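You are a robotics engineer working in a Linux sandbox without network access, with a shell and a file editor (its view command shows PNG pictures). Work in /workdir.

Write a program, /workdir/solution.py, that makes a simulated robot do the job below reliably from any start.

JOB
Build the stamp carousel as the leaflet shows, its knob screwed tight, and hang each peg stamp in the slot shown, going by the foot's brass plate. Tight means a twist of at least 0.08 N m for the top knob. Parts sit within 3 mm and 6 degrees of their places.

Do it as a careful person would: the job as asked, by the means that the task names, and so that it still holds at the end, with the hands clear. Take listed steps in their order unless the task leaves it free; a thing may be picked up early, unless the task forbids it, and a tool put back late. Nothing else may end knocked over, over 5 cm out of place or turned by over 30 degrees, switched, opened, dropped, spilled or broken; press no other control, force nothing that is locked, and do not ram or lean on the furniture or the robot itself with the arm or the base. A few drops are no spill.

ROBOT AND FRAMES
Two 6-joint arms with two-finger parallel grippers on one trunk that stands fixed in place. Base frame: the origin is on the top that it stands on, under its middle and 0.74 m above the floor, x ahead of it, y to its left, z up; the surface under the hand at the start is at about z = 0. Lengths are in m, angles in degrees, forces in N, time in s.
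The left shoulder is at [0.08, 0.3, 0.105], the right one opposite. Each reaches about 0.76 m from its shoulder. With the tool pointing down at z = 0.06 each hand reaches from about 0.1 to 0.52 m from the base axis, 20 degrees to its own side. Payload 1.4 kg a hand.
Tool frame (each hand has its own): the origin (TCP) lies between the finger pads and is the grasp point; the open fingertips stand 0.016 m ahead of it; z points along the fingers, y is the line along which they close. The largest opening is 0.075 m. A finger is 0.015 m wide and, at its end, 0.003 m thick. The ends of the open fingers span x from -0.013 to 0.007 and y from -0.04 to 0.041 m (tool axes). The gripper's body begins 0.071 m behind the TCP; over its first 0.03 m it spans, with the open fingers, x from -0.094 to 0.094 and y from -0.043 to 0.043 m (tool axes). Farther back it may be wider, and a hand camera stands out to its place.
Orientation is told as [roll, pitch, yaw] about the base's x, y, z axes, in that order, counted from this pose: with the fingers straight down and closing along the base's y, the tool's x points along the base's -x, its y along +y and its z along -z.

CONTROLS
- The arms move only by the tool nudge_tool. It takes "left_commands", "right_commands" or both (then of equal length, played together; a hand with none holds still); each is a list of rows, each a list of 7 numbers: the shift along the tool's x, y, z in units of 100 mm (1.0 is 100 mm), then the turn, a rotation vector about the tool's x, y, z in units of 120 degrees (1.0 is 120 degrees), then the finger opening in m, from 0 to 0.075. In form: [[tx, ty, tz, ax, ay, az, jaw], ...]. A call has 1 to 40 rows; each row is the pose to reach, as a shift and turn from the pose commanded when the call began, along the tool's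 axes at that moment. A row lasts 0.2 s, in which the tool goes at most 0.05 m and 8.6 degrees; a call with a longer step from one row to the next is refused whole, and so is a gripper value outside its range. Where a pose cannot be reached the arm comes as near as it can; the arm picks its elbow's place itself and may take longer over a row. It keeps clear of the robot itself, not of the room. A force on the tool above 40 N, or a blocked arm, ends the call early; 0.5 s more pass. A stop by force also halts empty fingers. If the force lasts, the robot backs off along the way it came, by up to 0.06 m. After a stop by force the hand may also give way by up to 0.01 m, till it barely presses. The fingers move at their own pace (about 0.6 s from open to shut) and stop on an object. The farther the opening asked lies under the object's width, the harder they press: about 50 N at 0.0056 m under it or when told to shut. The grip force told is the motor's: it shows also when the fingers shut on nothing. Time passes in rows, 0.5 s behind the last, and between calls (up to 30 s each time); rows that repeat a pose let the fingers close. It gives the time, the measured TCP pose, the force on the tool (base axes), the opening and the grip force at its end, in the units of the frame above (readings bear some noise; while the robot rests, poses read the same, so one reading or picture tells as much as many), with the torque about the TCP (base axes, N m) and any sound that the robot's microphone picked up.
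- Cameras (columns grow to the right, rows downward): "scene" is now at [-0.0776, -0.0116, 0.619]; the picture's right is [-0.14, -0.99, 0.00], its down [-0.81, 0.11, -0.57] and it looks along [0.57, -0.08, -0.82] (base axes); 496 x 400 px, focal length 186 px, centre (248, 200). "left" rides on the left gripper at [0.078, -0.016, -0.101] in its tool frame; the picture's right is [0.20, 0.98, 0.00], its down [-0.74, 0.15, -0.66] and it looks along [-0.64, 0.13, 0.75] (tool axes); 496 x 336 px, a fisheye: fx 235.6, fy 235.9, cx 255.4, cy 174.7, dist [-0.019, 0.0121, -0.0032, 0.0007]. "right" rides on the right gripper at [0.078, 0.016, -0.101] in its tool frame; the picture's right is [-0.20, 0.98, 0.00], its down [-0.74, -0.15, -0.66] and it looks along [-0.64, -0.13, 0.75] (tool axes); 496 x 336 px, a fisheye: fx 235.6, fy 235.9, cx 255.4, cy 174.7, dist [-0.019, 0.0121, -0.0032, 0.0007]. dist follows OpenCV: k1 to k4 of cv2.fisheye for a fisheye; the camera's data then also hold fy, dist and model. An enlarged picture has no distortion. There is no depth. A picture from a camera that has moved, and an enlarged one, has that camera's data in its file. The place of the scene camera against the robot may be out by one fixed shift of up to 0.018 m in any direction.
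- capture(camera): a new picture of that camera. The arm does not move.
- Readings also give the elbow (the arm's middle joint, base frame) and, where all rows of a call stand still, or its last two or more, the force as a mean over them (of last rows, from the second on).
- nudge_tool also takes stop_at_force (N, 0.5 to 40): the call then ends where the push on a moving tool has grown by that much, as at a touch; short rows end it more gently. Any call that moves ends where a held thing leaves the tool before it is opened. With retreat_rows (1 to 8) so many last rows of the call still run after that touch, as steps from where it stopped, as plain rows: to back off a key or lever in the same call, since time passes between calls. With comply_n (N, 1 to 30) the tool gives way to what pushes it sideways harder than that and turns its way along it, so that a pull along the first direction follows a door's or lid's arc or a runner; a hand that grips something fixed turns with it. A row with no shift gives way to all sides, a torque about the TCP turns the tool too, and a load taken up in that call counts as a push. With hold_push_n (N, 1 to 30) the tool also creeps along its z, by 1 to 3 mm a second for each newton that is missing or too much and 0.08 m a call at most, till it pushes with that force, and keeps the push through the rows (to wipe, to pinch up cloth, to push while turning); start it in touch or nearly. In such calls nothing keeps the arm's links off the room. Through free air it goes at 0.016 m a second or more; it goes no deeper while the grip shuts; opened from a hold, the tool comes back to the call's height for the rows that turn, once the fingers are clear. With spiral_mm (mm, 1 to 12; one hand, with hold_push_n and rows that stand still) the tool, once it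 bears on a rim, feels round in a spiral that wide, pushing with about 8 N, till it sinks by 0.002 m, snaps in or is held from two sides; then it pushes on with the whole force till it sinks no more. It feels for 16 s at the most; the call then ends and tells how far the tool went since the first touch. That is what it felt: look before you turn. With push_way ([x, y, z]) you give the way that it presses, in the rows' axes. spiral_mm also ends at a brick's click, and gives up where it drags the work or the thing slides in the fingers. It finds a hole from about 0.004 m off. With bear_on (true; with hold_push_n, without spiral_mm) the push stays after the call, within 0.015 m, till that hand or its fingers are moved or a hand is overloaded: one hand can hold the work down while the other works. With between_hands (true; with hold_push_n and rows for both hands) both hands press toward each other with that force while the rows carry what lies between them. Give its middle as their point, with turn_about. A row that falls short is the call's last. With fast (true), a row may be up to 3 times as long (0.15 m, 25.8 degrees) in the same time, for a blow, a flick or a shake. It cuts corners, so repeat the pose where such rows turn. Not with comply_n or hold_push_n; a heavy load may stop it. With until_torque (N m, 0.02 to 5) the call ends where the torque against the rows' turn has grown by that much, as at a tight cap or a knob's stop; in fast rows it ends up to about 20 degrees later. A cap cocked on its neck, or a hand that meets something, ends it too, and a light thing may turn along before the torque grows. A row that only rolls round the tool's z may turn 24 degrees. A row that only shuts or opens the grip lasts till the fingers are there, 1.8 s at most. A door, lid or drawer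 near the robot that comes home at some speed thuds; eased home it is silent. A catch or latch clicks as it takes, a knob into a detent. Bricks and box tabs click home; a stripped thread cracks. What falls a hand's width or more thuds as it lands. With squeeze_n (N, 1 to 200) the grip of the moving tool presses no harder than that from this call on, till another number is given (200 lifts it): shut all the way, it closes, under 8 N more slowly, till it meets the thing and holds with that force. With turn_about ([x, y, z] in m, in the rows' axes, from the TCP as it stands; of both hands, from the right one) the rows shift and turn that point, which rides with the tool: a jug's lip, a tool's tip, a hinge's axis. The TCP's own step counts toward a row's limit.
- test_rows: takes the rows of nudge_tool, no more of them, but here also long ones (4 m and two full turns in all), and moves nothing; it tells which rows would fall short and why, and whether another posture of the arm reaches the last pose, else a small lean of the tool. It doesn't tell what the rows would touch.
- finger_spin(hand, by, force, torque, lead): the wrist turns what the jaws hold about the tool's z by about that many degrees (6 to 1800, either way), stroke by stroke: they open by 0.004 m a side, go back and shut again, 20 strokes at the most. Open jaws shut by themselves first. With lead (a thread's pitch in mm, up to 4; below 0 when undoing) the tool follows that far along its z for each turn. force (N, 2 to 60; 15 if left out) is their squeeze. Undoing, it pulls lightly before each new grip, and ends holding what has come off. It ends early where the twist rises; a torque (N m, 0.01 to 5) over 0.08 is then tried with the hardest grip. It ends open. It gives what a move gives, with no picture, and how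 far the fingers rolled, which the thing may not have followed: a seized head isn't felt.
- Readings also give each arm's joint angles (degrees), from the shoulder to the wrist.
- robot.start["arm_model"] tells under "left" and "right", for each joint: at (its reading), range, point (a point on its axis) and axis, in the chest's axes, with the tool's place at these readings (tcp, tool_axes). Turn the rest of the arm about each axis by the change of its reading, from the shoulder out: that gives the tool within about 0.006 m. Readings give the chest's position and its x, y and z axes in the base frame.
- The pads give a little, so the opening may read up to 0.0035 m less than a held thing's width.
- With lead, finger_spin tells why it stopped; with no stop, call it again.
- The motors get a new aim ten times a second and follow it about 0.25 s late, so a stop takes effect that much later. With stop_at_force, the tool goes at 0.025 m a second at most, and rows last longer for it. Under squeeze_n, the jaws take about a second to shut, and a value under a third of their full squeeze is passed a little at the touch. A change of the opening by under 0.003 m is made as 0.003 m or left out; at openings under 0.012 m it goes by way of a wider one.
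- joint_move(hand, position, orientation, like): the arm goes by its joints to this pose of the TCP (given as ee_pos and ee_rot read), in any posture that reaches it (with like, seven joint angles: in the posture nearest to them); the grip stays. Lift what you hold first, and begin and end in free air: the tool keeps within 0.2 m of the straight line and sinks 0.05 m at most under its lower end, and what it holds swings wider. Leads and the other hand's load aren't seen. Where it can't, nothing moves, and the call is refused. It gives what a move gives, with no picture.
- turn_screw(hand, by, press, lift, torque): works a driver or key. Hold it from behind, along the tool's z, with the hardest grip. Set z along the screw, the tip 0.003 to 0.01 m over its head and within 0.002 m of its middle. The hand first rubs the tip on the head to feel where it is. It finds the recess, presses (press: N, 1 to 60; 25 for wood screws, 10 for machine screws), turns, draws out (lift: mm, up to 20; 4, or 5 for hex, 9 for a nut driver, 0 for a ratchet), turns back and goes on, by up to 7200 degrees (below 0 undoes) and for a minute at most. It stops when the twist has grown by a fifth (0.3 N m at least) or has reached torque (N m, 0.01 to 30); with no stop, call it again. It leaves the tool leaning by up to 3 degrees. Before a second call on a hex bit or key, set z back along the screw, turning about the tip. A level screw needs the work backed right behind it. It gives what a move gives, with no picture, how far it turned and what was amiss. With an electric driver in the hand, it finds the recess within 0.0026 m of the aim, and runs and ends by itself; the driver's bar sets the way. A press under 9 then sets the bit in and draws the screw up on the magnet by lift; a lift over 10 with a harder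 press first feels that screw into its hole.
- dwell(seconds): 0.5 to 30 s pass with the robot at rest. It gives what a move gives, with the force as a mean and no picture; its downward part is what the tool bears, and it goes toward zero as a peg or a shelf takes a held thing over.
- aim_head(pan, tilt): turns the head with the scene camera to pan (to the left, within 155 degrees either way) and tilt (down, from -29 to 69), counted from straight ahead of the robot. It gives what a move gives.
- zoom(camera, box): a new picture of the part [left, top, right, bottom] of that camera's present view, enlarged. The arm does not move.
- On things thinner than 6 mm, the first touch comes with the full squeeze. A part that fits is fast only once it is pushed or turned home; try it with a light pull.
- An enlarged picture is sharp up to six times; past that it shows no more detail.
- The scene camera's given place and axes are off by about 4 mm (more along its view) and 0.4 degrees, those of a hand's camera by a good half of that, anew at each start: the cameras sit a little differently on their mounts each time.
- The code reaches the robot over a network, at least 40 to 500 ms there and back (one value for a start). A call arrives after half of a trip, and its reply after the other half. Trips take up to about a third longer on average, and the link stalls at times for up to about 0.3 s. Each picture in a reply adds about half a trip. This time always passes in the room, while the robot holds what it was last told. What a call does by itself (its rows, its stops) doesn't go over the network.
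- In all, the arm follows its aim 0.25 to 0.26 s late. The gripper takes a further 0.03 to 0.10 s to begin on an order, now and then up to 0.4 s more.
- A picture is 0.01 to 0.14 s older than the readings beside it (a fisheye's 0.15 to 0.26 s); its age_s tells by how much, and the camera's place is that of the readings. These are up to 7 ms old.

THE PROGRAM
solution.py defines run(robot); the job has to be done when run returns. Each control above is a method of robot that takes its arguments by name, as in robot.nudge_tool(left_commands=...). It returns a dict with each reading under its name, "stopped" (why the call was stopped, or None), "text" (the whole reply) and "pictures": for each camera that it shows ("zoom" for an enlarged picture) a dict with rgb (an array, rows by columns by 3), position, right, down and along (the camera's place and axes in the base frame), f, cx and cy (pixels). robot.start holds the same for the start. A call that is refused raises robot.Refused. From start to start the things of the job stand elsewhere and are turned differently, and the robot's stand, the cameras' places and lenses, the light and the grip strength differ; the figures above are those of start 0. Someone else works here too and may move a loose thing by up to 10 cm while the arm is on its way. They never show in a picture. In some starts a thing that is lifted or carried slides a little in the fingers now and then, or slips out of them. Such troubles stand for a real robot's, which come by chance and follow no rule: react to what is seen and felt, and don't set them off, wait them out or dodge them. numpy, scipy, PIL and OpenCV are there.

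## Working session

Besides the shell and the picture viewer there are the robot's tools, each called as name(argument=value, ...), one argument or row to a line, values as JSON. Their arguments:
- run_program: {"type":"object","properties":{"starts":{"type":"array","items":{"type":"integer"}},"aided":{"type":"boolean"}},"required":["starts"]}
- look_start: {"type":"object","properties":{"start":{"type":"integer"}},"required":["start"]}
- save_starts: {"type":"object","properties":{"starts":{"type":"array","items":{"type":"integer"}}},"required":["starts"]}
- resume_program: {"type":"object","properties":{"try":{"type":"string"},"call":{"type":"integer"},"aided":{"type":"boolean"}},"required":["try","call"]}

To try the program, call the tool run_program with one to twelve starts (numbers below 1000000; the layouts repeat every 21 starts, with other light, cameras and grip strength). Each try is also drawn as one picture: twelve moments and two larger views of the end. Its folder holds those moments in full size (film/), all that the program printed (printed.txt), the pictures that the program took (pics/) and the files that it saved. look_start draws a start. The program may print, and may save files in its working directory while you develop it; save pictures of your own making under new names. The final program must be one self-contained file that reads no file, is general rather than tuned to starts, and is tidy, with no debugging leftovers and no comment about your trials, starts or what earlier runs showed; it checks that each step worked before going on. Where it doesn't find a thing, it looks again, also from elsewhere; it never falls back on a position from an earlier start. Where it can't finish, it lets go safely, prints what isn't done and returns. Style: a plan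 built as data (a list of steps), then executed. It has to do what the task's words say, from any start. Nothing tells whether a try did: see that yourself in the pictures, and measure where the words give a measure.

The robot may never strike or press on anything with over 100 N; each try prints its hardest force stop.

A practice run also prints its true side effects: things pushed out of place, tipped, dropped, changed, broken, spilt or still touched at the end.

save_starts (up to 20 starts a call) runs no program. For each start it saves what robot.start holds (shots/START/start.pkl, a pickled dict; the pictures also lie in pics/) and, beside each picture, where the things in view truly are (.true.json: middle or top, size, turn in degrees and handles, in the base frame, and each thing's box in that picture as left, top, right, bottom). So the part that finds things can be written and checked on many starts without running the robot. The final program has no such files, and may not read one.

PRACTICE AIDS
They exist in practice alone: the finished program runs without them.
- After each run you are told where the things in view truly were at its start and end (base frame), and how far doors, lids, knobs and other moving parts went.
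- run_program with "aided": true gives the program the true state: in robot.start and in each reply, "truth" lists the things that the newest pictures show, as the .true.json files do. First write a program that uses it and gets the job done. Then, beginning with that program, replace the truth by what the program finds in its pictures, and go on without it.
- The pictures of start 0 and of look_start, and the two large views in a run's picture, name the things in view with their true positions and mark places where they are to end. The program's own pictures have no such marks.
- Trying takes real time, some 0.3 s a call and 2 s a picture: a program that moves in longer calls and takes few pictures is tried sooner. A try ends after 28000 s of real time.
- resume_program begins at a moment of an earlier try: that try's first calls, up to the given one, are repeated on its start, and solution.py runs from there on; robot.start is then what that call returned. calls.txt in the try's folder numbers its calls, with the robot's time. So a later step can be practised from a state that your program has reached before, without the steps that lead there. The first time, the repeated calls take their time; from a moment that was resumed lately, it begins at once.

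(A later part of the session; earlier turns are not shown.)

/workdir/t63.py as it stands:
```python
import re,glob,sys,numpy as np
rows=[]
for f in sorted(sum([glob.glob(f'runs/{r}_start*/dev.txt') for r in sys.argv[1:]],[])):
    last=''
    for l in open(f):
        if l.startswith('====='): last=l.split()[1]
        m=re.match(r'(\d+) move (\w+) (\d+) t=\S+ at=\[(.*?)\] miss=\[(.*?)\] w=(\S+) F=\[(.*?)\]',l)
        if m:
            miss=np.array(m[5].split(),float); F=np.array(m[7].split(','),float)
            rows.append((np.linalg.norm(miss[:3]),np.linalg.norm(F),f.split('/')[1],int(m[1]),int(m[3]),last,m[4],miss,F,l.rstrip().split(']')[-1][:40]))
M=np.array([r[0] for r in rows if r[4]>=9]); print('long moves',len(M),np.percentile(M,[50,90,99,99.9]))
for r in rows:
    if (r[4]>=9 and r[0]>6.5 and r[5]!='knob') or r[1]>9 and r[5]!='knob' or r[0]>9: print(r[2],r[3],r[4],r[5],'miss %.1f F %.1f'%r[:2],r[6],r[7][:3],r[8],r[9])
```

run_program(
  starts=[134,140,141,142,143,144,145,146,147,148,149,150],
)

```text
start 134: the program ran to its end; ended at 1145 s after 587 calls; force stops 0; side effects: none; picture: runs/051_start134/film.png
truly, at the start (base frame, m): carousel foot middle [0.353, 0.012, 0.073], turned -90.0 degrees; brass collar middle [0.496, 0.29, 0.004], turned -152.0 degrees; spindle sleeve middle [0.374, 0.12, 0.018], turned -159.0 degrees; large slotted wheel middle [0.423, -0.201, 0.009], turned -98.0 degrees; spindle sleeve middle [0.371, 0.169, 0.018], turned -178.0 degrees; small slotted wheel middle [0.193, -0.058, 0.009], turned -77.0 degrees; brass collar middle [0.476, 0.181, 0.004], turned 160.0 degrees; large red peg stamp middle [0.211, 0.194, 0.027], turned 176.0 degrees; large orange peg stamp middle [0.356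, 0.249, 0.027], turned 169.0 degrees; large yellow peg stamp middle [0.15, 0.164, 0.027], turned 150.0 degrees; large green peg stamp middle [0.22, 0.082, 0.027], turned 143.0 degrees; large teal peg stamp middle [0.274, 0.187, 0.027], turned 155.0 degrees; large blue peg stamp middle [0.208, 0.142, 0.027], turned -179.0 degrees; large purple peg stamp middle [0.253, 0.282, 0.027], turned -142.0 degrees; large pink peg stamp middle [0.409, 0.213, 0.027], turned -161.0 degrees; small white peg stamp middle [0.267, -0.176, 0.024], turned 177.0 degrees
truly, at the end (base frame, m): carousel foot middle [0.353, 0.011, 0.073], turned -90.0 degrees; brass collar middle [0.353, 0.011, 0.132], turned 91.0 degrees; large slotted wheel middle [0.353, 0.011, 0.065], turned -90.0 degrees; spindle sleeve middle [0.353, 0.011, 0.092], turned 162.0 degrees; small slotted wheel middle [0.353, 0.011, 0.119], turned -90.0 degrees; large red peg stamp middle [0.292, -0.014, 0.053], turned -161.0 degrees; large orange peg stamp middle [0.328, -0.049, 0.053], turned 76.0 degrees; large yellow peg stamp middle [0.377, -0.05, 0.053], turned -178.0 degrees; large green peg stamp middle [0.413, -0.014, 0.053], turned 80.0 degrees; large teal peg stamp middle [0.413, 0.035, 0.053], turned 177.0 degrees; large blue peg stamp middle [0.378, 0.071, 0.053], turned 128.0 degrees; large purple peg stamp middle [0.328, 0.071, 0.053], turned 151.0 degrees; large pink peg stamp middle [0.292, 0.036, 0.053], turned -175.0 degrees; small white peg stamp middle [0.315, 0.011, 0.109], turned 157.0 degrees; small black peg stamp middle [0.352, -0.026, 0.109], turned -135.0 degrees; small grey peg stamp middle [0.39, 0.012, 0.109], turned -170.0 degrees
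The carousel is built.

start 140: the program ran to its end; ended at 1165 s after 584 calls; force stops 0; side effects: none; picture: runs/051_start140/film.png
truly, at the start (base frame, m): carousel foot middle [0.335, 0.033, 0.073], turned -99.0 degrees; brass collar middle [0.497, 0.277, 0.004], turned -175.0 degrees; spindle sleeve middle [0.504, 0.073, 0.018], turned -168.0 degrees; large slotted wheel middle [0.424, -0.253, 0.009], turned -89.0 degrees; spindle sleeve middle [0.461, 0.06, 0.018], turned -143.0 degrees; small slotted wheel middle [0.159, 0.002, 0.009], turned -51.0 degrees; brass collar middle [0.49, 0.224, 0.004], turned 176.0 degrees; large red peg stamp middle [0.224, 0.125, 0.027], turned 178.0 degrees; large orange peg stamp middle [0.397, 0.211, 0.027], turned 153.0 degrees; large yellow peg stamp middle [0.173, 0.28, 0.027], turned -170.0 degrees; large green peg stamp middle [0.342, 0.134, 0.027], turned -147.0 degrees; large teal peg stamp middle [0.275, 0.143, 0.027], turned -160.0 degrees; large blue peg stamp middle [0.34, 0.225, 0.027], turned 145.0 degrees; large purple peg stamp middle [0.261, 0.228, 0.027], turned -178.0 degrees; large pink peg stamp middle [0.294, 0.296, 0.027], turned -150.0 degrees; small white peg stamp middle [0.388, -0.139, 0.024], turned -157.0 degrees
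truly, at the end (base frame, m): carousel foot middle [0.334, 0.033, 0.073], turned -100.0 degrees; brass collar middle [0.334, 0.034, 0.132], turned 132.0 degrees; large slotted wheel middle [0.334, 0.033, 0.065], turned -10.0 degrees; small slotted wheel middle [0.334, 0.033, 0.119], turned -11.0 degrees; large red peg stamp middle [0.271, 0.018, 0.053], turned 119.0 degrees; large orange peg stamp middle [0.299, -0.022, 0.053], turned 59.0 degrees; large yellow peg stamp middle [0.349, -0.03, 0.053], turned 112.0 degrees; large green peg stamp middle [0.39, -0.002, 0.053], turned -80.0 degrees; large teal peg stamp middle [0.398, 0.047, 0.053], turned -148.0 degrees; large blue peg stamp middle [0.37, 0.088, 0.053], turned -178.0 degrees; large purple peg stamp middle [0.321, 0.097, 0.053], turned 172.0 degrees; large pink peg stamp middle [0.279, 0.068, 0.053], turned 98.0 degrees; small white peg stamp middle [0.297, 0.04, 0.109], turned 173.0 degrees; small black peg stamp middle [0.327, -0.004, 0.109], turned -94.0 degrees; small grey peg stamp middle [0.372, 0.025, 0.109], turned -176.0 degrees; small brown peg stamp middle [0.341, 0.07, 0.109], turned 167.0 degrees
the large purple stamp: purple not found in its place
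The carousel is built.

start 141: the program ran to its end; ended at 1001 s after 570 calls; force stops 0; side effects: none; picture: runs/051_start141/film.png
truly, at the start (base frame, m): carousel foot middle [0.337, 0.031, 0.073], turned -75.0 degrees; brass collar middle [0.497, 0.271, 0.004], turned -141.0 degrees; spindle sleeve middle [0.435, 0.173, 0.018], turned 160.0 degrees; large slotted wheel middle [0.423, -0.218, 0.009], turned -86.0 degrees; spindle sleeve middle [0.468, 0.03, 0.018], turned 143.0 degrees; small slotted wheel middle [0.147, -0.015, 0.009], turned -125.0 degrees; brass collar middle [0.402, 0.268, 0.004], turned -161.0 degrees; large red peg stamp middle [0.204, 0.129, 0.027], turned 161.0 degrees; large orange peg stamp middle [0.38, 0.216, 0.027], turned 155.0 degrees; large yellow peg stamp middle [0.188, 0.232, 0.027], turned 164.0 degrees; large green peg stamp middle [0.346, 0.134, 0.027], turned 174.0 degrees; large teal peg stamp middle [0.279, 0.143, 0.027], turned 174.0 degrees; large blue peg stamp middle [0.329, 0.229, 0.027], turned 180.0 degrees; large purple peg stamp middle [0.136, 0.203, 0.027], turned 152.0 degrees; large pink peg stamp middle [0.257, 0.283, 0.027], turned 159.0 degrees; small white peg stamp middle [0.155, -0.166, 0.024], turned 172.0 degrees
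truly, at the end (base frame, m): carousel foot middle [0.337, 0.031, 0.073], turned -75.0 degrees; brass collar middle [0.337, 0.03, 0.132], turned -173.0 degrees; large slotted wheel middle [0.338, 0.03, 0.065], turned -75.0 degrees; small slotted wheel middle [0.337, 0.03, 0.119], turned -75.0 degrees; large red peg stamp middle [0.286, -0.009, 0.053], turned 128.0 degrees; large orange peg stamp middle [0.329, -0.034, 0.053], turned 97.0 degrees; large yellow peg stamp middle [0.378, -0.021, 0.053], turned 111.0 degrees; large green peg stamp middle [0.403, 0.023, 0.053], turned -93.0 degrees; large blue peg stamp middle [0.346, 0.095, 0.053], turned 103.0 degrees; large purple peg stamp middle [0.298, 0.082, 0.053], turned 120.0 degrees; large pink peg stamp middle [0.273, 0.04, 0.053], turned 133.0 degrees; small white peg stamp middle [0.301, 0.021, 0.109], turned 178.0 degrees; small black peg stamp middle [0.346, -0.006, 0.109], turned -125.0 degrees; small grey peg stamp middle [0.373, 0.039, 0.109], turned -90.0 degrees; small brown peg stamp middle [0.327, 0.066, 0.109], turned 148.0 degrees; top knob middle [0.337, 0.031, 0.148], turned -159.0 degrees
The carousel is built.

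start 142: the program ran to its end; ended at 1092 s after 594 calls; force stops 0; side effects: none; picture: runs/051_start142/film.png
truly, at the start (base frame, m): carousel foot middle [0.328, 0.027, 0.073], turned -84.0 degrees; brass collar middle [0.518, 0.264, 0.004], turned -169.0 degrees; spindle sleeve middle [0.354, 0.193, 0.018], turned -179.0 degrees; large slotted wheel middle [0.419, -0.179, 0.009], turned -86.0 degrees; spindle sleeve middle [0.498, -0.01, 0.018], turned 155.0 degrees; small slotted wheel middle [0.199, -0.114, 0.009], turned -83.0 degrees; brass collar middle [0.492, 0.122, 0.004], turned -170.0 degrees; large red peg stamp middle [0.248, 0.193, 0.027], turned -154.0 degrees; large orange peg stamp middle [0.419, 0.209, 0.027], turned -160.0 degrees; large yellow peg stamp middle [0.364, 0.241, 0.027], turned -164.0 degrees; large green peg stamp middle [0.442, 0.03, 0.027], turned 174.0 degrees; large teal peg stamp middle [0.295, 0.13, 0.027], turned 149.0 degrees; large blue peg stamp middle [0.368, 0.123, 0.027], turned 158.0 degrees; large purple peg stamp middle [0.261, 0.26, 0.027], turned -144.0 degrees; large pink peg stamp middle [0.194, 0.252, 0.027], turned -173.0 degrees; small white peg stamp middle [0.265, -0.204, 0.024], turned 165.0 degrees
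truly, at the end (base frame, m): carousel foot middle [0.328, 0.027, 0.073], turned -84.0 degrees; brass collar middle [0.328, 0.027, 0.132], turned -172.0 degrees; large slotted wheel middle [0.328, 0.026, 0.065], turned -84.0 degrees; small slotted wheel middle [0.328, 0.027, 0.119], turned -84.0 degrees; large red peg stamp middle [0.271, -0.005, 0.053], turned -116.0 degrees; large orange peg stamp middle [0.31, -0.036, 0.053], turned 133.0 degrees; large yellow peg stamp middle [0.359, -0.031, 0.053], turned 154.0 degrees; large green peg stamp middle [0.391, 0.008, 0.053], turned -102.0 degrees; large teal peg stamp middle [0.385, 0.058, 0.053], turned -142.0 degrees; large blue peg stamp middle [0.346, 0.089, 0.053], turned 172.0 degrees; large purple peg stamp middle [0.297, 0.084, 0.053], turned 146.0 degrees; large pink peg stamp middle [0.265, 0.046, 0.053], turned 160.0 degrees; small white peg stamp middle [0.291, 0.023, 0.109], turned 162.0 degrees; small black peg stamp middle [0.331, -0.01, 0.109], turned -50.0 degrees; small grey peg stamp middle [0.365, 0.03, 0.109], turned -115.0 degrees; small brown peg stamp middle [0.324, 0.064, 0.109], turned -159.0 degrees
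the lower collar: collar2 is not under the hand
The carousel is built.

start 143: the program ran to its end; ended at 1007 s after 584 calls; force stops 0; side effects: none; picture: runs/051_start143/film.png
truly, at the start (base frame, m): carousel foot middle [0.323, 0.032, 0.073], turned -88.0 degrees; brass collar middle [0.472, 0.147, 0.004], turned -179.0 degrees; spindle sleeve middle [0.378, 0.159, 0.018], turned 167.0 degrees; large slotted wheel middle [0.426, -0.175, 0.009], turned -90.0 degrees; spindle sleeve middle [0.491, 0.07, 0.018], turned -158.0 degrees; small slotted wheel middle [0.229, -0.133, 0.009], turned -74.0 degrees; brass collar middle [0.486, 0.214, 0.004], turned -156.0 degrees; large red peg stamp middle [0.16, 0.064, 0.027], turned 168.0 degrees; large orange peg stamp middle [0.403, 0.243, 0.027], turned 151.0 degrees; large yellow peg stamp middle [0.155, 0.285, 0.027], turned -178.0 degrees; large green peg stamp middle [0.211, 0.057, 0.027], turned -158.0 degrees; large teal peg stamp middle [0.241, 0.149, 0.027], turned 162.0 degrees; large blue peg stamp middle [0.301, 0.132, 0.027], turned 155.0 degrees; large purple peg stamp middle [0.165, 0.123, 0.027], turned 164.0 degrees; large pink peg stamp middle [0.267, 0.201, 0.027], turned 163.0 degrees; small white peg stamp middle [0.287, -0.229, 0.024], turned 174.0 degrees
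truly, at the end (base frame, m): carousel foot middle [0.323, 0.032, 0.073], turned -89.0 degrees; large slotted wheel middle [0.323, 0.032, 0.065], turned -87.0 degrees; small slotted wheel middle [0.323, 0.032, 0.119], turned -88.0 degrees; brass collar middle [0.323, 0.032, 0.132], turned 160.0 degrees; large red peg stamp middle [0.265, 0.003, 0.053], turned 123.0 degrees; large orange peg stamp middle [0.302, -0.03, 0.053], turned 70.0 degrees; large yellow peg stamp middle [0.351, -0.027, 0.053], turned 77.0 degrees; large green peg stamp middle [0.385, 0.011, 0.053], turned -128.0 degrees; large teal peg stamp middle [0.382, 0.06, 0.053], turned -122.0 degrees; large blue peg stamp middle [0.345, 0.093, 0.053], turned 136.0 degrees; large purple peg stamp middle [0.295, 0.091, 0.053], turned 140.0 degrees; large pink peg stamp middle [0.262, 0.054, 0.053], turned 163.0 degrees; small white peg stamp middle [0.286, 0.03, 0.109], turned 165.0 degrees; small black peg stamp middle [0.324, -0.005, 0.109], turned 103.0 degrees; small grey peg stamp middle [0.361, 0.033, 0.109], turned 7.0 degrees; small brown peg stamp middle [0.322, 0.069, 0.109], turned -162.0 degrees
the lower collar: collar2 is not under the hand
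The carousel is built.

start 144: the program ran to its end; ended at 1009 s after 577 calls; force stops 0; side effects: none; picture: runs/051_start144/film.png
truly, at the start (base frame, m): carousel foot middle [0.313, 0.013, 0.073], turned -85.0 degrees; brass collar middle [0.397, 0.287, 0.004], turned 174.0 degrees; spindle sleeve middle [0.431, 0.19, 0.018], turned 171.0 degrees; large slotted wheel middle [0.417, -0.216, 0.009], turned -100.0 degrees; spindle sleeve middle [0.484, 0.068, 0.018], turned 149.0 degrees; small slotted wheel middle [0.153, -0.064, 0.009], turned -109.0 degrees; brass collar middle [0.483, 0.166, 0.004], turned -161.0 degrees; large red peg stamp middle [0.164, 0.092, 0.027], turned -151.0 degrees; large orange peg stamp middle [0.377, 0.219, 0.027], turned -179.0 degrees; large yellow peg stamp middle [0.189, 0.291, 0.027], turned 168.0 degrees; large green peg stamp middle [0.331, 0.119, 0.027], turned 161.0 degrees; large teal peg stamp middle [0.179, 0.039, 0.027], turned -161.0 degrees; large blue peg stamp middle [0.265, 0.13, 0.027], turned 164.0 degrees; large purple peg stamp middle [0.214, 0.211, 0.027], turned 148.0 degrees; large pink peg stamp middle [0.468, 0.249, 0.027], turned 154.0 degrees; small white peg stamp middle [0.287, -0.235, 0.024], turned 170.0 degrees
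truly, at the end (base frame, m): carousel foot middle [0.313, 0.013, 0.073], turned -85.0 degrees; brass collar middle [0.313, 0.013, 0.132], turned 60.0 degrees; large slotted wheel middle [0.313, 0.013, 0.065], turned -84.0 degrees; small slotted wheel middle [0.313, 0.013, 0.119], turned -85.0 degrees; large red peg stamp middle [0.255, -0.018, 0.053], turned 157.0 degrees; large orange peg stamp middle [0.294, -0.05, 0.053], turned 104.0 degrees; large yellow peg stamp middle [0.344, -0.044, 0.053], turned 45.0 degrees; large green peg stamp middle [0.375, -0.006, 0.053], turned -115.0 degrees; large teal peg stamp middle [0.37, 0.043, 0.053], turned -103.0 degrees; large blue peg stamp middle [0.331, 0.075, 0.053], turned 107.0 degrees; large purple peg stamp middle [0.281, 0.07, 0.053], turned 87.0 degrees; large pink peg stamp middle [0.25, 0.032, 0.053], turned 147.0 degrees; small white peg stamp middle [0.275, 0.009, 0.109], turned 155.0 degrees; small black peg stamp middle [0.315, -0.024, 0.109], turned -86.0 degrees; small grey peg stamp middle [0.35, 0.016, 0.109], turned -42.0 degrees; small brown peg stamp middle [0.309, 0.05, 0.109], turned -171.0 degrees
The carousel is built.

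start 145: the program ran to its end; ended at 1224 s after 631 calls; force stops 0; side effects: none; picture: runs/051_start145/film.png
truly, at the start (base frame, m): carousel foot middle [0.345, 0.029, 0.073], turned -99.0 degrees; brass collar middle [0.511, 0.271, 0.004], turned 177.0 degrees; spindle sleeve middle [0.301, 0.21, 0.018], turned 158.0 degrees; large slotted wheel middle [0.417, -0.196, 0.009], turned -88.0 degrees; spindle sleeve middle [0.37, 0.192, 0.018], turned -168.0 degrees; small slotted wheel middle [0.144, -0.059, 0.009], turned -100.0 degrees; brass collar middle [0.409, 0.271, 0.004], turned 165.0 degrees; large red peg stamp middle [0.202, 0.114, 0.027], turned -180.0 degrees; large orange peg stamp middle [0.354, 0.24, 0.027], turned 168.0 degrees; large yellow peg stamp middle [0.139, 0.272, 0.027], turned 160.0 degrees; large green peg stamp middle [0.345, 0.127, 0.027], turned -170.0 degrees; large teal peg stamp middle [0.227, 0.063, 0.027], turned -153.0 degrees; large blue peg stamp middle [0.245, 0.178, 0.027], turned -176.0 degrees; large purple peg stamp middle [0.189, 0.198, 0.027], turned 159.0 degrees; large pink peg stamp middle [0.305, 0.282, 0.027], turned -169.0 degrees; small white peg stamp middle [0.27, -0.137, 0.024], turned 166.0 degrees
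truly, at the end (base frame, m): carousel foot middle [0.333, -0.025, 0.073], turned -101.0 degrees; brass collar middle [0.333, -0.025, 0.132], turned 127.0 degrees; spindle sleeve middle [0.334, -0.025, 0.092], turned 127.0 degrees; large slotted wheel middle [0.333, -0.025, 0.065], turned -101.0 degrees; small slotted wheel middle [0.333, -0.025, 0.119], turned -101.0 degrees; large red peg stamp middle [0.269, -0.038, 0.053], turned 121.0 degrees; large orange peg stamp middle [0.297, -0.079, 0.053], turned 64.0 degrees; large yellow peg stamp middle [0.345, -0.089, 0.053], turned 102.0 degrees; large green peg stamp middle [0.387, -0.061, 0.053], turned -136.0 degrees; large teal peg stamp middle [0.397, -0.013, 0.053], turned 138.0 degrees; large blue peg stamp middle [0.369, 0.03, 0.053], turned 98.0 degrees; large purple peg stamp middle [0.32, 0.039, 0.053], turned 92.0 degrees; large pink peg stamp middle [0.279, 0.012, 0.053], turned 147.0 degrees; small white peg stamp middle [0.296, -0.018, 0.109], turned 125.0 degrees; small black peg stamp middle [0.327, -0.062, 0.109], turned -111.0 degrees; small grey peg stamp middle [0.371, -0.033, 0.109], turned -45.0 degrees
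the large yellow stamp: yellow was hard to reach
the small grey stamp: grey has slipped out of the fingers
The carousel is built.

start 146: the program ran to its end; ended at 1289 s after 580 calls; force stops 0; side effects: none; picture: runs/051_start146/film.png
truly, at the start (base frame, m): carousel foot middle [0.333, 0.019, 0.073], turned -100.0 degrees; brass collar middle [0.467, 0.236, 0.004], turned 173.0 degrees; spindle sleeve middle [0.397, 0.2, 0.018], turned 163.0 degrees; large slotted wheel middle [0.436, -0.226, 0.009], turned -88.0 degrees; spindle sleeve middle [0.445, 0.054, 0.018], turned -144.0 degrees; small slotted wheel middle [0.15, -0.064, 0.009], turned -71.0 degrees; brass collar middle [0.463, 0.189, 0.004], turned 171.0 degrees; large red peg stamp middle [0.229, 0.077, 0.027], turned 147.0 degrees; large orange peg stamp middle [0.407, 0.276, 0.027], turned 170.0 degrees; large yellow peg stamp middle [0.227, 0.295, 0.027], turned -167.0 degrees; large green peg stamp middle [0.351, 0.127, 0.027], turned 156.0 degrees; large teal peg stamp middle [0.234, 0.151, 0.027], turned -150.0 degrees; large blue peg stamp middle [0.316, 0.182, 0.027], turned 149.0 degrees; large purple peg stamp middle [0.297, 0.233, 0.027], turned 173.0 degrees; large pink peg stamp middle [0.244, 0.207, 0.027], turned -158.0 degrees; small white peg stamp middle [0.295, -0.191, 0.024], turned -161.0 degrees
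truly, at the end (base frame, m): carousel foot middle [0.333, 0.019, 0.073], turned -100.0 degrees; brass collar middle [0.333, 0.019, 0.132], turned 122.0 degrees; spindle sleeve middle [0.333, 0.019, 0.092], turned 133.0 degrees; large slotted wheel middle [0.333, 0.019, 0.065], turned -9.0 degrees; small slotted wheel middle [0.333, 0.019, 0.119], turned -100.0 degrees; large red peg stamp middle [0.27, 0.003, 0.053], turned 100.0 degrees; large orange peg stamp middle [0.3, -0.037, 0.053], turned 69.0 degrees; large yellow peg stamp middle [0.349, -0.044, 0.053], turned 57.0 degrees; large green peg stamp middle [0.389, -0.014, 0.053], turned -135.0 degrees; large teal peg stamp middle [0.397, 0.034, 0.053], turned -126.0 degrees; large blue peg stamp middle [0.367, 0.075, 0.053], turned 78.0 degrees; large purple peg stamp middle [0.318, 0.083, 0.053], turned 116.0 degrees; large pink peg stamp middle [0.278, 0.054, 0.053], turned -180.0 degrees; small white peg stamp middle [0.296, 0.025, 0.109], turned 179.0 degrees; small black peg stamp middle [0.327, -0.018, 0.109], turned -120.0 degrees; small grey peg stamp middle [0.37, 0.012, 0.109], turned -128.0 degrees
making room: knob not found in its place
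The carousel is built.

start 147: the program ran to its end; ended at 999 s after 591 calls; force stops 0; side effects: none; picture: runs/051_start147/film.png
truly, at the start (base frame, m): carousel foot middle [0.327, 0.029, 0.073], turned -89.0 degrees; brass collar middle [0.494, 0.284, 0.004], turned -178.0 degrees; spindle sleeve middle [0.445, 0.148, 0.018], turned -152.0 degrees; large slotted wheel middle [0.417, -0.214, 0.009], turned -84.0 degrees; spindle sleeve middle [0.414, 0.102, 0.018], turned 164.0 degrees; small slotted wheel middle [0.175, -0.101, 0.009], turned -64.0 degrees; brass collar middle [0.399, 0.263, 0.004], turned -164.0 degrees; large red peg stamp middle [0.181, 0.091, 0.027], turned -163.0 degrees; large orange peg stamp middle [0.335, 0.23, 0.027], turned -166.0 degrees; large yellow peg stamp middle [0.191, 0.216, 0.027], turned -179.0 degrees; large green peg stamp middle [0.34, 0.122, 0.027], turned -167.0 degrees; large teal peg stamp middle [0.273, 0.153, 0.027], turned -179.0 degrees; large blue peg stamp middle [0.352, 0.177, 0.027], turned 171.0 degrees; large purple peg stamp middle [0.275, 0.259, 0.027], turned 169.0 degrees; large pink peg stamp middle [0.33, 0.279, 0.027], turned 178.0 degrees; small white peg stamp middle [0.286, -0.186, 0.024], turned 172.0 degrees
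truly, at the end (base frame, m): carousel foot middle [0.327, 0.029, 0.073], turned -89.0 degrees; brass collar middle [0.326, 0.029, 0.132], turned 132.0 degrees; large slotted wheel middle [0.327, 0.029, 0.065], turned -89.0 degrees; small slotted wheel middle [0.327, 0.029, 0.119], turned -89.0 degrees; large red peg stamp middle [0.267, 0.002, 0.053], turned 151.0 degrees; large orange peg stamp middle [0.303, -0.032, 0.053], turned 113.0 degrees; large yellow peg stamp middle [0.353, -0.031, 0.053], turned 124.0 degrees; large green peg stamp middle [0.388, 0.006, 0.053], turned -148.0 degrees; large teal peg stamp middle [0.386, 0.056, 0.053], turned -155.0 degrees; large blue peg stamp middle [0.35, 0.09, 0.053], turned 89.0 degrees; large purple peg stamp middle [0.301, 0.089, 0.053], turned 102.0 degrees; large pink peg stamp middle [0.266, 0.053, 0.053], turned 159.0 degrees; small white peg stamp middle [0.289, 0.029, 0.109], turned 164.0 degrees; small black peg stamp middle [0.328, -0.008, 0.109], turned -129.0 degrees; small grey peg stamp middle [0.364, 0.03, 0.109], turned -144.0 degrees; small brown peg stamp middle [0.325, 0.066, 0.109], turned -159.0 degrees
the upper collar: collar2 has slipped out of the fingers
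The carousel is built.

start 148: the program ran to its end; ended at 3021 s after 1018 calls; force stops 0; side effects: none; picture: runs/051_start148/film.png
truly, at the start (base frame, m): carousel foot middle [0.331, 0.022, 0.073], turned -82.0 degrees; brass collar middle [0.482, 0.215, 0.004], turned -162.0 degrees; spindle sleeve middle [0.403, 0.204, 0.018], turned -167.0 degrees; large slotted wheel middle [0.418, -0.216, 0.009], turned -98.0 degrees; spindle sleeve middle [0.491, 0.016, 0.018], turned 146.0 degrees; small slotted wheel middle [0.14, -0.038, 0.009], turned -107.0 degrees; brass collar middle [0.418, 0.247, 0.004], turned -168.0 degrees; large red peg stamp middle [0.221, 0.101, 0.027], turned -159.0 degrees; large orange peg stamp middle [0.328, 0.24, 0.027], turned -179.0 degrees; large yellow peg stamp middle [0.214, 0.264, 0.027], turned 170.0 degrees; large green peg stamp middle [0.343, 0.141, 0.027], turned -176.0 degrees; large teal peg stamp middle [0.167, 0.071, 0.027], turned 167.0 degrees; large blue peg stamp middle [0.336, 0.189, 0.027], turned 169.0 degrees; large purple peg stamp middle [0.216, 0.208, 0.027], turned 150.0 degrees; large pink peg stamp middle [0.284, 0.158, 0.027], turned 171.0 degrees; small white peg stamp middle [0.281, -0.207, 0.024], turned 171.0 degrees
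truly, at the end (base frame, m): carousel foot middle [0.367, 0.026, 0.073], turned -89.0 degrees; brass collar middle [0.366, 0.026, 0.132], turned 159.0 degrees; spindle sleeve middle [0.367, 0.025, 0.092], turned 147.0 degrees; large slotted wheel middle [0.367, 0.026, 0.065], turned -87.0 degrees; small slotted wheel middle [0.367, 0.026, 0.119], turned -87.0 degrees; large red peg stamp middle [0.308, -0.002, 0.052], turned 163.0 degrees; large orange peg stamp middle [0.345, -0.036, 0.052], turned 101.0 degrees; large yellow peg stamp middle [0.395, -0.033, 0.053], turned 97.0 degrees; large green peg stamp middle [0.429, 0.004, 0.053], turned -144.0 degrees; large blue peg stamp middle [0.388, 0.088, 0.053], turned 80.0 degrees; large purple peg stamp middle [0.338, 0.085, 0.053], turned 95.0 degrees; large pink peg stamp middle [0.305, 0.048, 0.052], turned -178.0 degrees; small white peg stamp middle [0.328, 0.023, 0.109], turned 153.0 degrees; small black peg stamp middle [0.368, -0.012, 0.109], turned -108.0 degrees; small grey peg stamp middle [0.404, 0.027, 0.11], turned -139.0 degrees; small brown peg stamp middle [0.364, 0.063, 0.109], turned -176.0 degrees
making room: knob has slipped out of the fingers
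the large wheel: lwheel has slipped out of the fingers
the knob: knob is not under the hand
the knob: knob was hard to reach
the knob: knob has slipped out of the fingers
the knob: knob is not under the hand
the knob: knob is not under the hand
the knob: knob is not under the hand
the knob: knob is not under the hand
the knob: knob is not under the hand
the knob: knob was hard to set aside
the knob: knob is not under the hand
the knob: knob is not under the hand
the knob: knob is not under the hand
Not done: the knob

start 149: the program ran to its end; ended at 1136 s after 593 calls; force stops 0; side effects: none; picture: runs/051_start149/film.png
truly, at the start (base frame, m): carousel foot middle [0.349, 0.012, 0.073], turned -84.0 degrees; brass collar middle [0.488, 0.283, 0.004], turned 179.0 degrees; spindle sleeve middle [0.485, 0.1, 0.018], turned 168.0 degrees; large slotted wheel middle [0.405, -0.22, 0.009], turned -91.0 degrees; spindle sleeve middle [0.441, 0.042, 0.018], turned -170.0 degrees; small slotted wheel middle [0.144, -0.004, 0.009], turned -114.0 degrees; brass collar middle [0.407, 0.212, 0.004], turned 171.0 degrees; large red peg stamp middle [0.223, 0.12, 0.027], turned -170.0 degrees; large orange peg stamp middle [0.378, 0.269, 0.027], turned 166.0 degrees; large yellow peg stamp middle [0.261, 0.288, 0.027], turned 149.0 degrees; large green peg stamp middle [0.329, 0.134, 0.027], turned -163.0 degrees; large teal peg stamp middle [0.278, 0.166, 0.027], turned -177.0 degrees; large blue peg stamp middle [0.319, 0.225, 0.027], turned 157.0 degrees; large purple peg stamp middle [0.159, 0.129, 0.027], turned -149.0 degrees; large pink peg stamp middle [0.319, 0.304, 0.027], turned 176.0 degrees; small white peg stamp middle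 [0.271, -0.231, 0.024], turned 159.0 degrees
truly, at the end (base frame, m): carousel foot middle [0.349, 0.012, 0.073], turned -84.0 degrees; brass collar middle [0.35, 0.012, 0.132], turned 56.0 degrees; spindle sleeve middle [0.349, 0.012, 0.092], turned 135.0 degrees; large slotted wheel middle [0.349, 0.012, 0.065], turned -84.0 degrees; small slotted wheel middle [0.349, 0.012, 0.119], turned -84.0 degrees; large red peg stamp middle [0.292, -0.019, 0.053], turned 149.0 degrees; large orange peg stamp middle [0.331, -0.051, 0.053], turned 79.0 degrees; large yellow peg stamp middle [0.381, -0.045, 0.053], turned 37.0 degrees; large green peg stamp middle [0.412, -0.006, 0.053], turned -139.0 degrees; large blue peg stamp middle [0.368, 0.075, 0.053], turned 71.0 degrees; large purple peg stamp middle [0.318, 0.069, 0.053], turned -170.0 degrees; large pink peg stamp middle [0.287, 0.031, 0.053], turned 69.0 degrees; small white peg stamp middle [0.312, 0.008, 0.109], turned 155.0 degrees; small black peg stamp middle [0.353, -0.025, 0.109], turned 19.0 degrees; small grey peg stamp middle [0.387, 0.016, 0.109], turned -74.0 degrees; small brown peg stamp middle [0.345, 0.049, 0.109], turned 158.0 degrees
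the lower sleeve: sleeve1 not found in its place
The carousel is built.

start 150: the program ran to its end; ended at 1120 s after 569 calls; force stops 0; side effects: none; picture: runs/051_start150/film.png
truly, at the start (base frame, m): carousel foot middle [0.34, 0.037, 0.073], turned -91.0 degrees; brass collar middle [0.497, 0.301, 0.004], turned 155.0 degrees; spindle sleeve middle [0.415, 0.201, 0.018], turned -160.0 degrees; large slotted wheel middle [0.419, -0.228, 0.009], turned -90.0 degrees; spindle sleeve middle [0.498, 0.11, 0.018], turned 154.0 degrees; small slotted wheel middle [0.171, 0.001, 0.009], turned -73.0 degrees; brass collar middle [0.467, 0.173, 0.004], turned -169.0 degrees; large red peg stamp middle [0.167, 0.112, 0.027], turned -165.0 degrees; large orange peg stamp middle [0.265, 0.173, 0.027], turned 179.0 degrees; large yellow peg stamp middle [0.223, 0.298, 0.027], turned 163.0 degrees; large green peg stamp middle [0.445, 0.014, 0.027], turned 171.0 degrees; large teal peg stamp middle [0.218, 0.132, 0.027], turned 168.0 degrees; large blue peg stamp middle [0.364, 0.224, 0.027], turned 164.0 degrees; large purple peg stamp middle [0.356, 0.133, 0.027], turned 176.0 degrees; large pink peg stamp middle [0.427, 0.278, 0.027], turned -177.0 degrees; small white peg stamp middle [0.25, -0.161, 0.024], turned -174.0 degrees
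truly, at the end (base frame, m): carousel foot middle [0.328, -0.044, 0.073], turned -92.0 degrees; brass collar middle [0.329, -0.044, 0.132], turned 73.0 degrees; spindle sleeve middle [0.328, -0.044, 0.092], turned 157.0 degrees; large slotted wheel middle [0.328, -0.044, 0.065], turned -92.0 degrees; small slotted wheel middle [0.328, -0.044, 0.119], turned -92.0 degrees; large red peg stamp middle [0.267, -0.067, 0.053], turned 135.0 degrees; large orange peg stamp middle [0.301, -0.103, 0.053], turned 174.0 degrees; large yellow peg stamp middle [0.352, -0.104, 0.053], turned 63.0 degrees; large green peg stamp middle [0.388, -0.071, 0.053], turned 76.0 degrees; large teal peg stamp middle [0.39, -0.021, 0.053], turned 113.0 degrees; large blue peg stamp middle [0.355, 0.016, 0.053], turned 70.0 degrees; large purple peg stamp middle [0.306, 0.018, 0.053], turned 136.0 degrees; large pink peg stamp middle [0.269, -0.016, 0.053], turned 159.0 degrees; small white peg stamp middle [0.291, -0.043, 0.109], turned 144.0 degrees; small black peg stamp middle [0.327, -0.081, 0.109], turned -81.0 degrees; small grey peg stamp middle [0.366, -0.046, 0.109], turned -113.0 degrees
The carousel is built.
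```

```bash
cd /workdir; for s in 145 150; do echo == $s; grep -m3 'foot:[0-9.]*@' runs/051_start$s/dev.txt | grep -o 'find [a-z]* \|foot:[0-9.]*@\[[^]]*\]' | tr '\n' ' '; grep -n -m4 'foot:0\.[0-4].*!' runs/051_start$s/dev.txt | cut -c1-160; done; python3 t63.py 051 2>&1 | tail -15 | cut -c1-200; grep -n 'PRINT\|=====.*knob\|^find.*knob:[0-9.]*@\|DONE the upper collar' runs/051_start148/dev.txt | sed 's/  */ /g' | cut -c1-170 | tail -48
```

```text
== 145
find scene  foot:0.88@[342.  -23.2   0. ] 15:18 see left full n=262 low=foot:0.20/56! dtool=[ 0.3  1.2 -1.6  0.5  0.1 -0.1]
18:20 see left full n=203 low=foot:0.12/45! dtool=[ 0.8  1.8 -1.4  0.2 -0.2  0.2]
22:23 see right full n=236 low=foot:0.12/17! dtool=[ 8.3  1.9 -1.2 -0.4 -1.4  3.6]
25:25 see right full n=198 low=foot:0.14/34! dtool=[ 0.2 -0.4  2.2  0.1  0.  -0.2]
== 150
find scene  foot:0.90@[336.2 -46.4   0. ] 15:18 see left full n=249 low=foot:0.06/51! dtool=[-0.7 -0.4 -1.3  0.4 -0.2 -0.3]
18:20 see left full n=277 low=foot:0.11/47! dtool=[ 1.1  1.4 -1.6  0.2 -0.2  0.2]
22:23 see right full n=213 low=foot:0.09/15! dtool=[ 8.7 -5.9 -2.6 -3.  -0.2  2.8]
25:25 see right full n=195 low=foot:0.04/31! dtool=[ 0.9 -0.8  2.7  0.1  0.2 -0.3]
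long moves 1617 [ 1.40712473  3.10901754  5.0465029  21.24112429]
051_start148 126 21 lwheel miss 184.1 F 1.3  391.6 -124.6   88.4 [-71.6 140.1  95.6] [-1.2 -0.4 -0.1]  stopped in row 8 (right hand): the held
051_start148 189 25 red miss 6.5 F 1.6 213.9  94.6  86.5 [1.1 0.5 6.4] [1.4 0.8 0.3] 
051_start148 961 17 knob miss 23.6 F 12.0 243.2  10.2  60.5 [23.  -2.   5.1] [-10.9  -1.    4.8] 
051_start148 962 20 knob miss 19.7 F 5.7 274.9  19.   62.1 [18.4 -6.3  3.4] [-5.6 -0.7  0.5] 
051_start149 62 3 collar2 miss 1.2 F 9.2 407.4 213.8  16.5 [ 0.5 -0.3 -1.1] [-3.9  0.6  8.3] 
051_start149 63 3 collar2 miss 1.0 F 9.2 408.  214.2  16.5 [-0.4 -0.6 -0.7] [-1.3  1.   9.1] 
051_start149 106 15 sleeve1 miss 7.0 F 3.1 352.6   7.7  72.8 [-4.1 -3.9 -4.1] [1.9 2.1 1.2] 
39:===== knob left tilt 36 spin 320 cost 6.5/0.0 at [437.3 13.9 0. ] out [0. 0. 0.]
51:PRINT making room: knob has slipped out of the fingers
57:find scene zoom knob:0.66@[369.9 309.5 12.9][-0.9 -0.3 0. ]
129:PRINT the large wheel: lwheel has slipped out of the fingers
538:DONE the upper collar off [ 0. 0.1 -0.2] [0.1 0.3 0. ] wheel [ 0. -0. 1.5] calls 21 real 35 cpu 2
546:===== knob left tilt 75 spin 0 cost 60.4/47.2 at [357.5 321.2 12.9] out [0. 0. 0.]
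551:PRINT the knob: knob is not under the hand
560:find left knob:0.87@[360.1 309.3 0. ][0. 0. 1.]
568:===== knob left tilt 75 spin 0 cost 67.7/54.4 at [362.5 320.9 12.9] out [0. 0. 0.]
585:PRINT the knob: knob was hard to reach
586:===== knob left tilt 94 spin 0 cost 16.8/0.4 at [395.9 196. 12.9] out [0. 0. 0.]
605:PRINT the knob: knob has slipped out of the fingers
698:find right knob:0.70@[275.3 -18.4 12.7][ 0.4 -0.9 0. ]
706:PRINT the knob: knob is not under the hand
810:find right knob:0.67@[276.6 -18.8 13.2][ 0.4 -0.9 -0. ]
818:PRINT the knob: knob is not under the hand
893:find right knob:0.69@[248.3 -16.4 14.5][ 0.8 -0.6 -0.1]
902:PRINT the knob: knob is not under the hand
1013:find right zoom knob:0.69@[277.9 -26.5 22.7][-0. 0. -1.]
1021:PRINT the knob: knob is not under the hand
1052:find left zoom knob:0.69@[277.3 -27.3 0.2][-0. -0.1 1. ]
1060:PRINT the knob: knob is not under the hand
1177:find right zoom knob:0.66@[277.2 -27.2 21.8][-0. 0. -1.]
1194:PRINT the knob: knob was hard to set aside
1195:===== knob left tilt -138 spin 150 cost 1.2/0.4 at [264.2 21.3 23.5] out [0. 0. 0.]
1200:PRINT the knob: knob is not under the hand
1209:find right knob:0.70@[290.2 -24.7 12.9][-0.9 -0.4 0. ]
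1214:PRINT the knob: knob is not under the hand
1231:find left knob:0.69@[297.3 38.2 13.6][-0.1 -1. 0.1]
1236:PRINT the knob: knob is not under the hand
1246:find right knob:0.70@[290.4 -24.9 12.9][-0.9 -0.4 0. ]
1250:PRINT Not done: the knob
```

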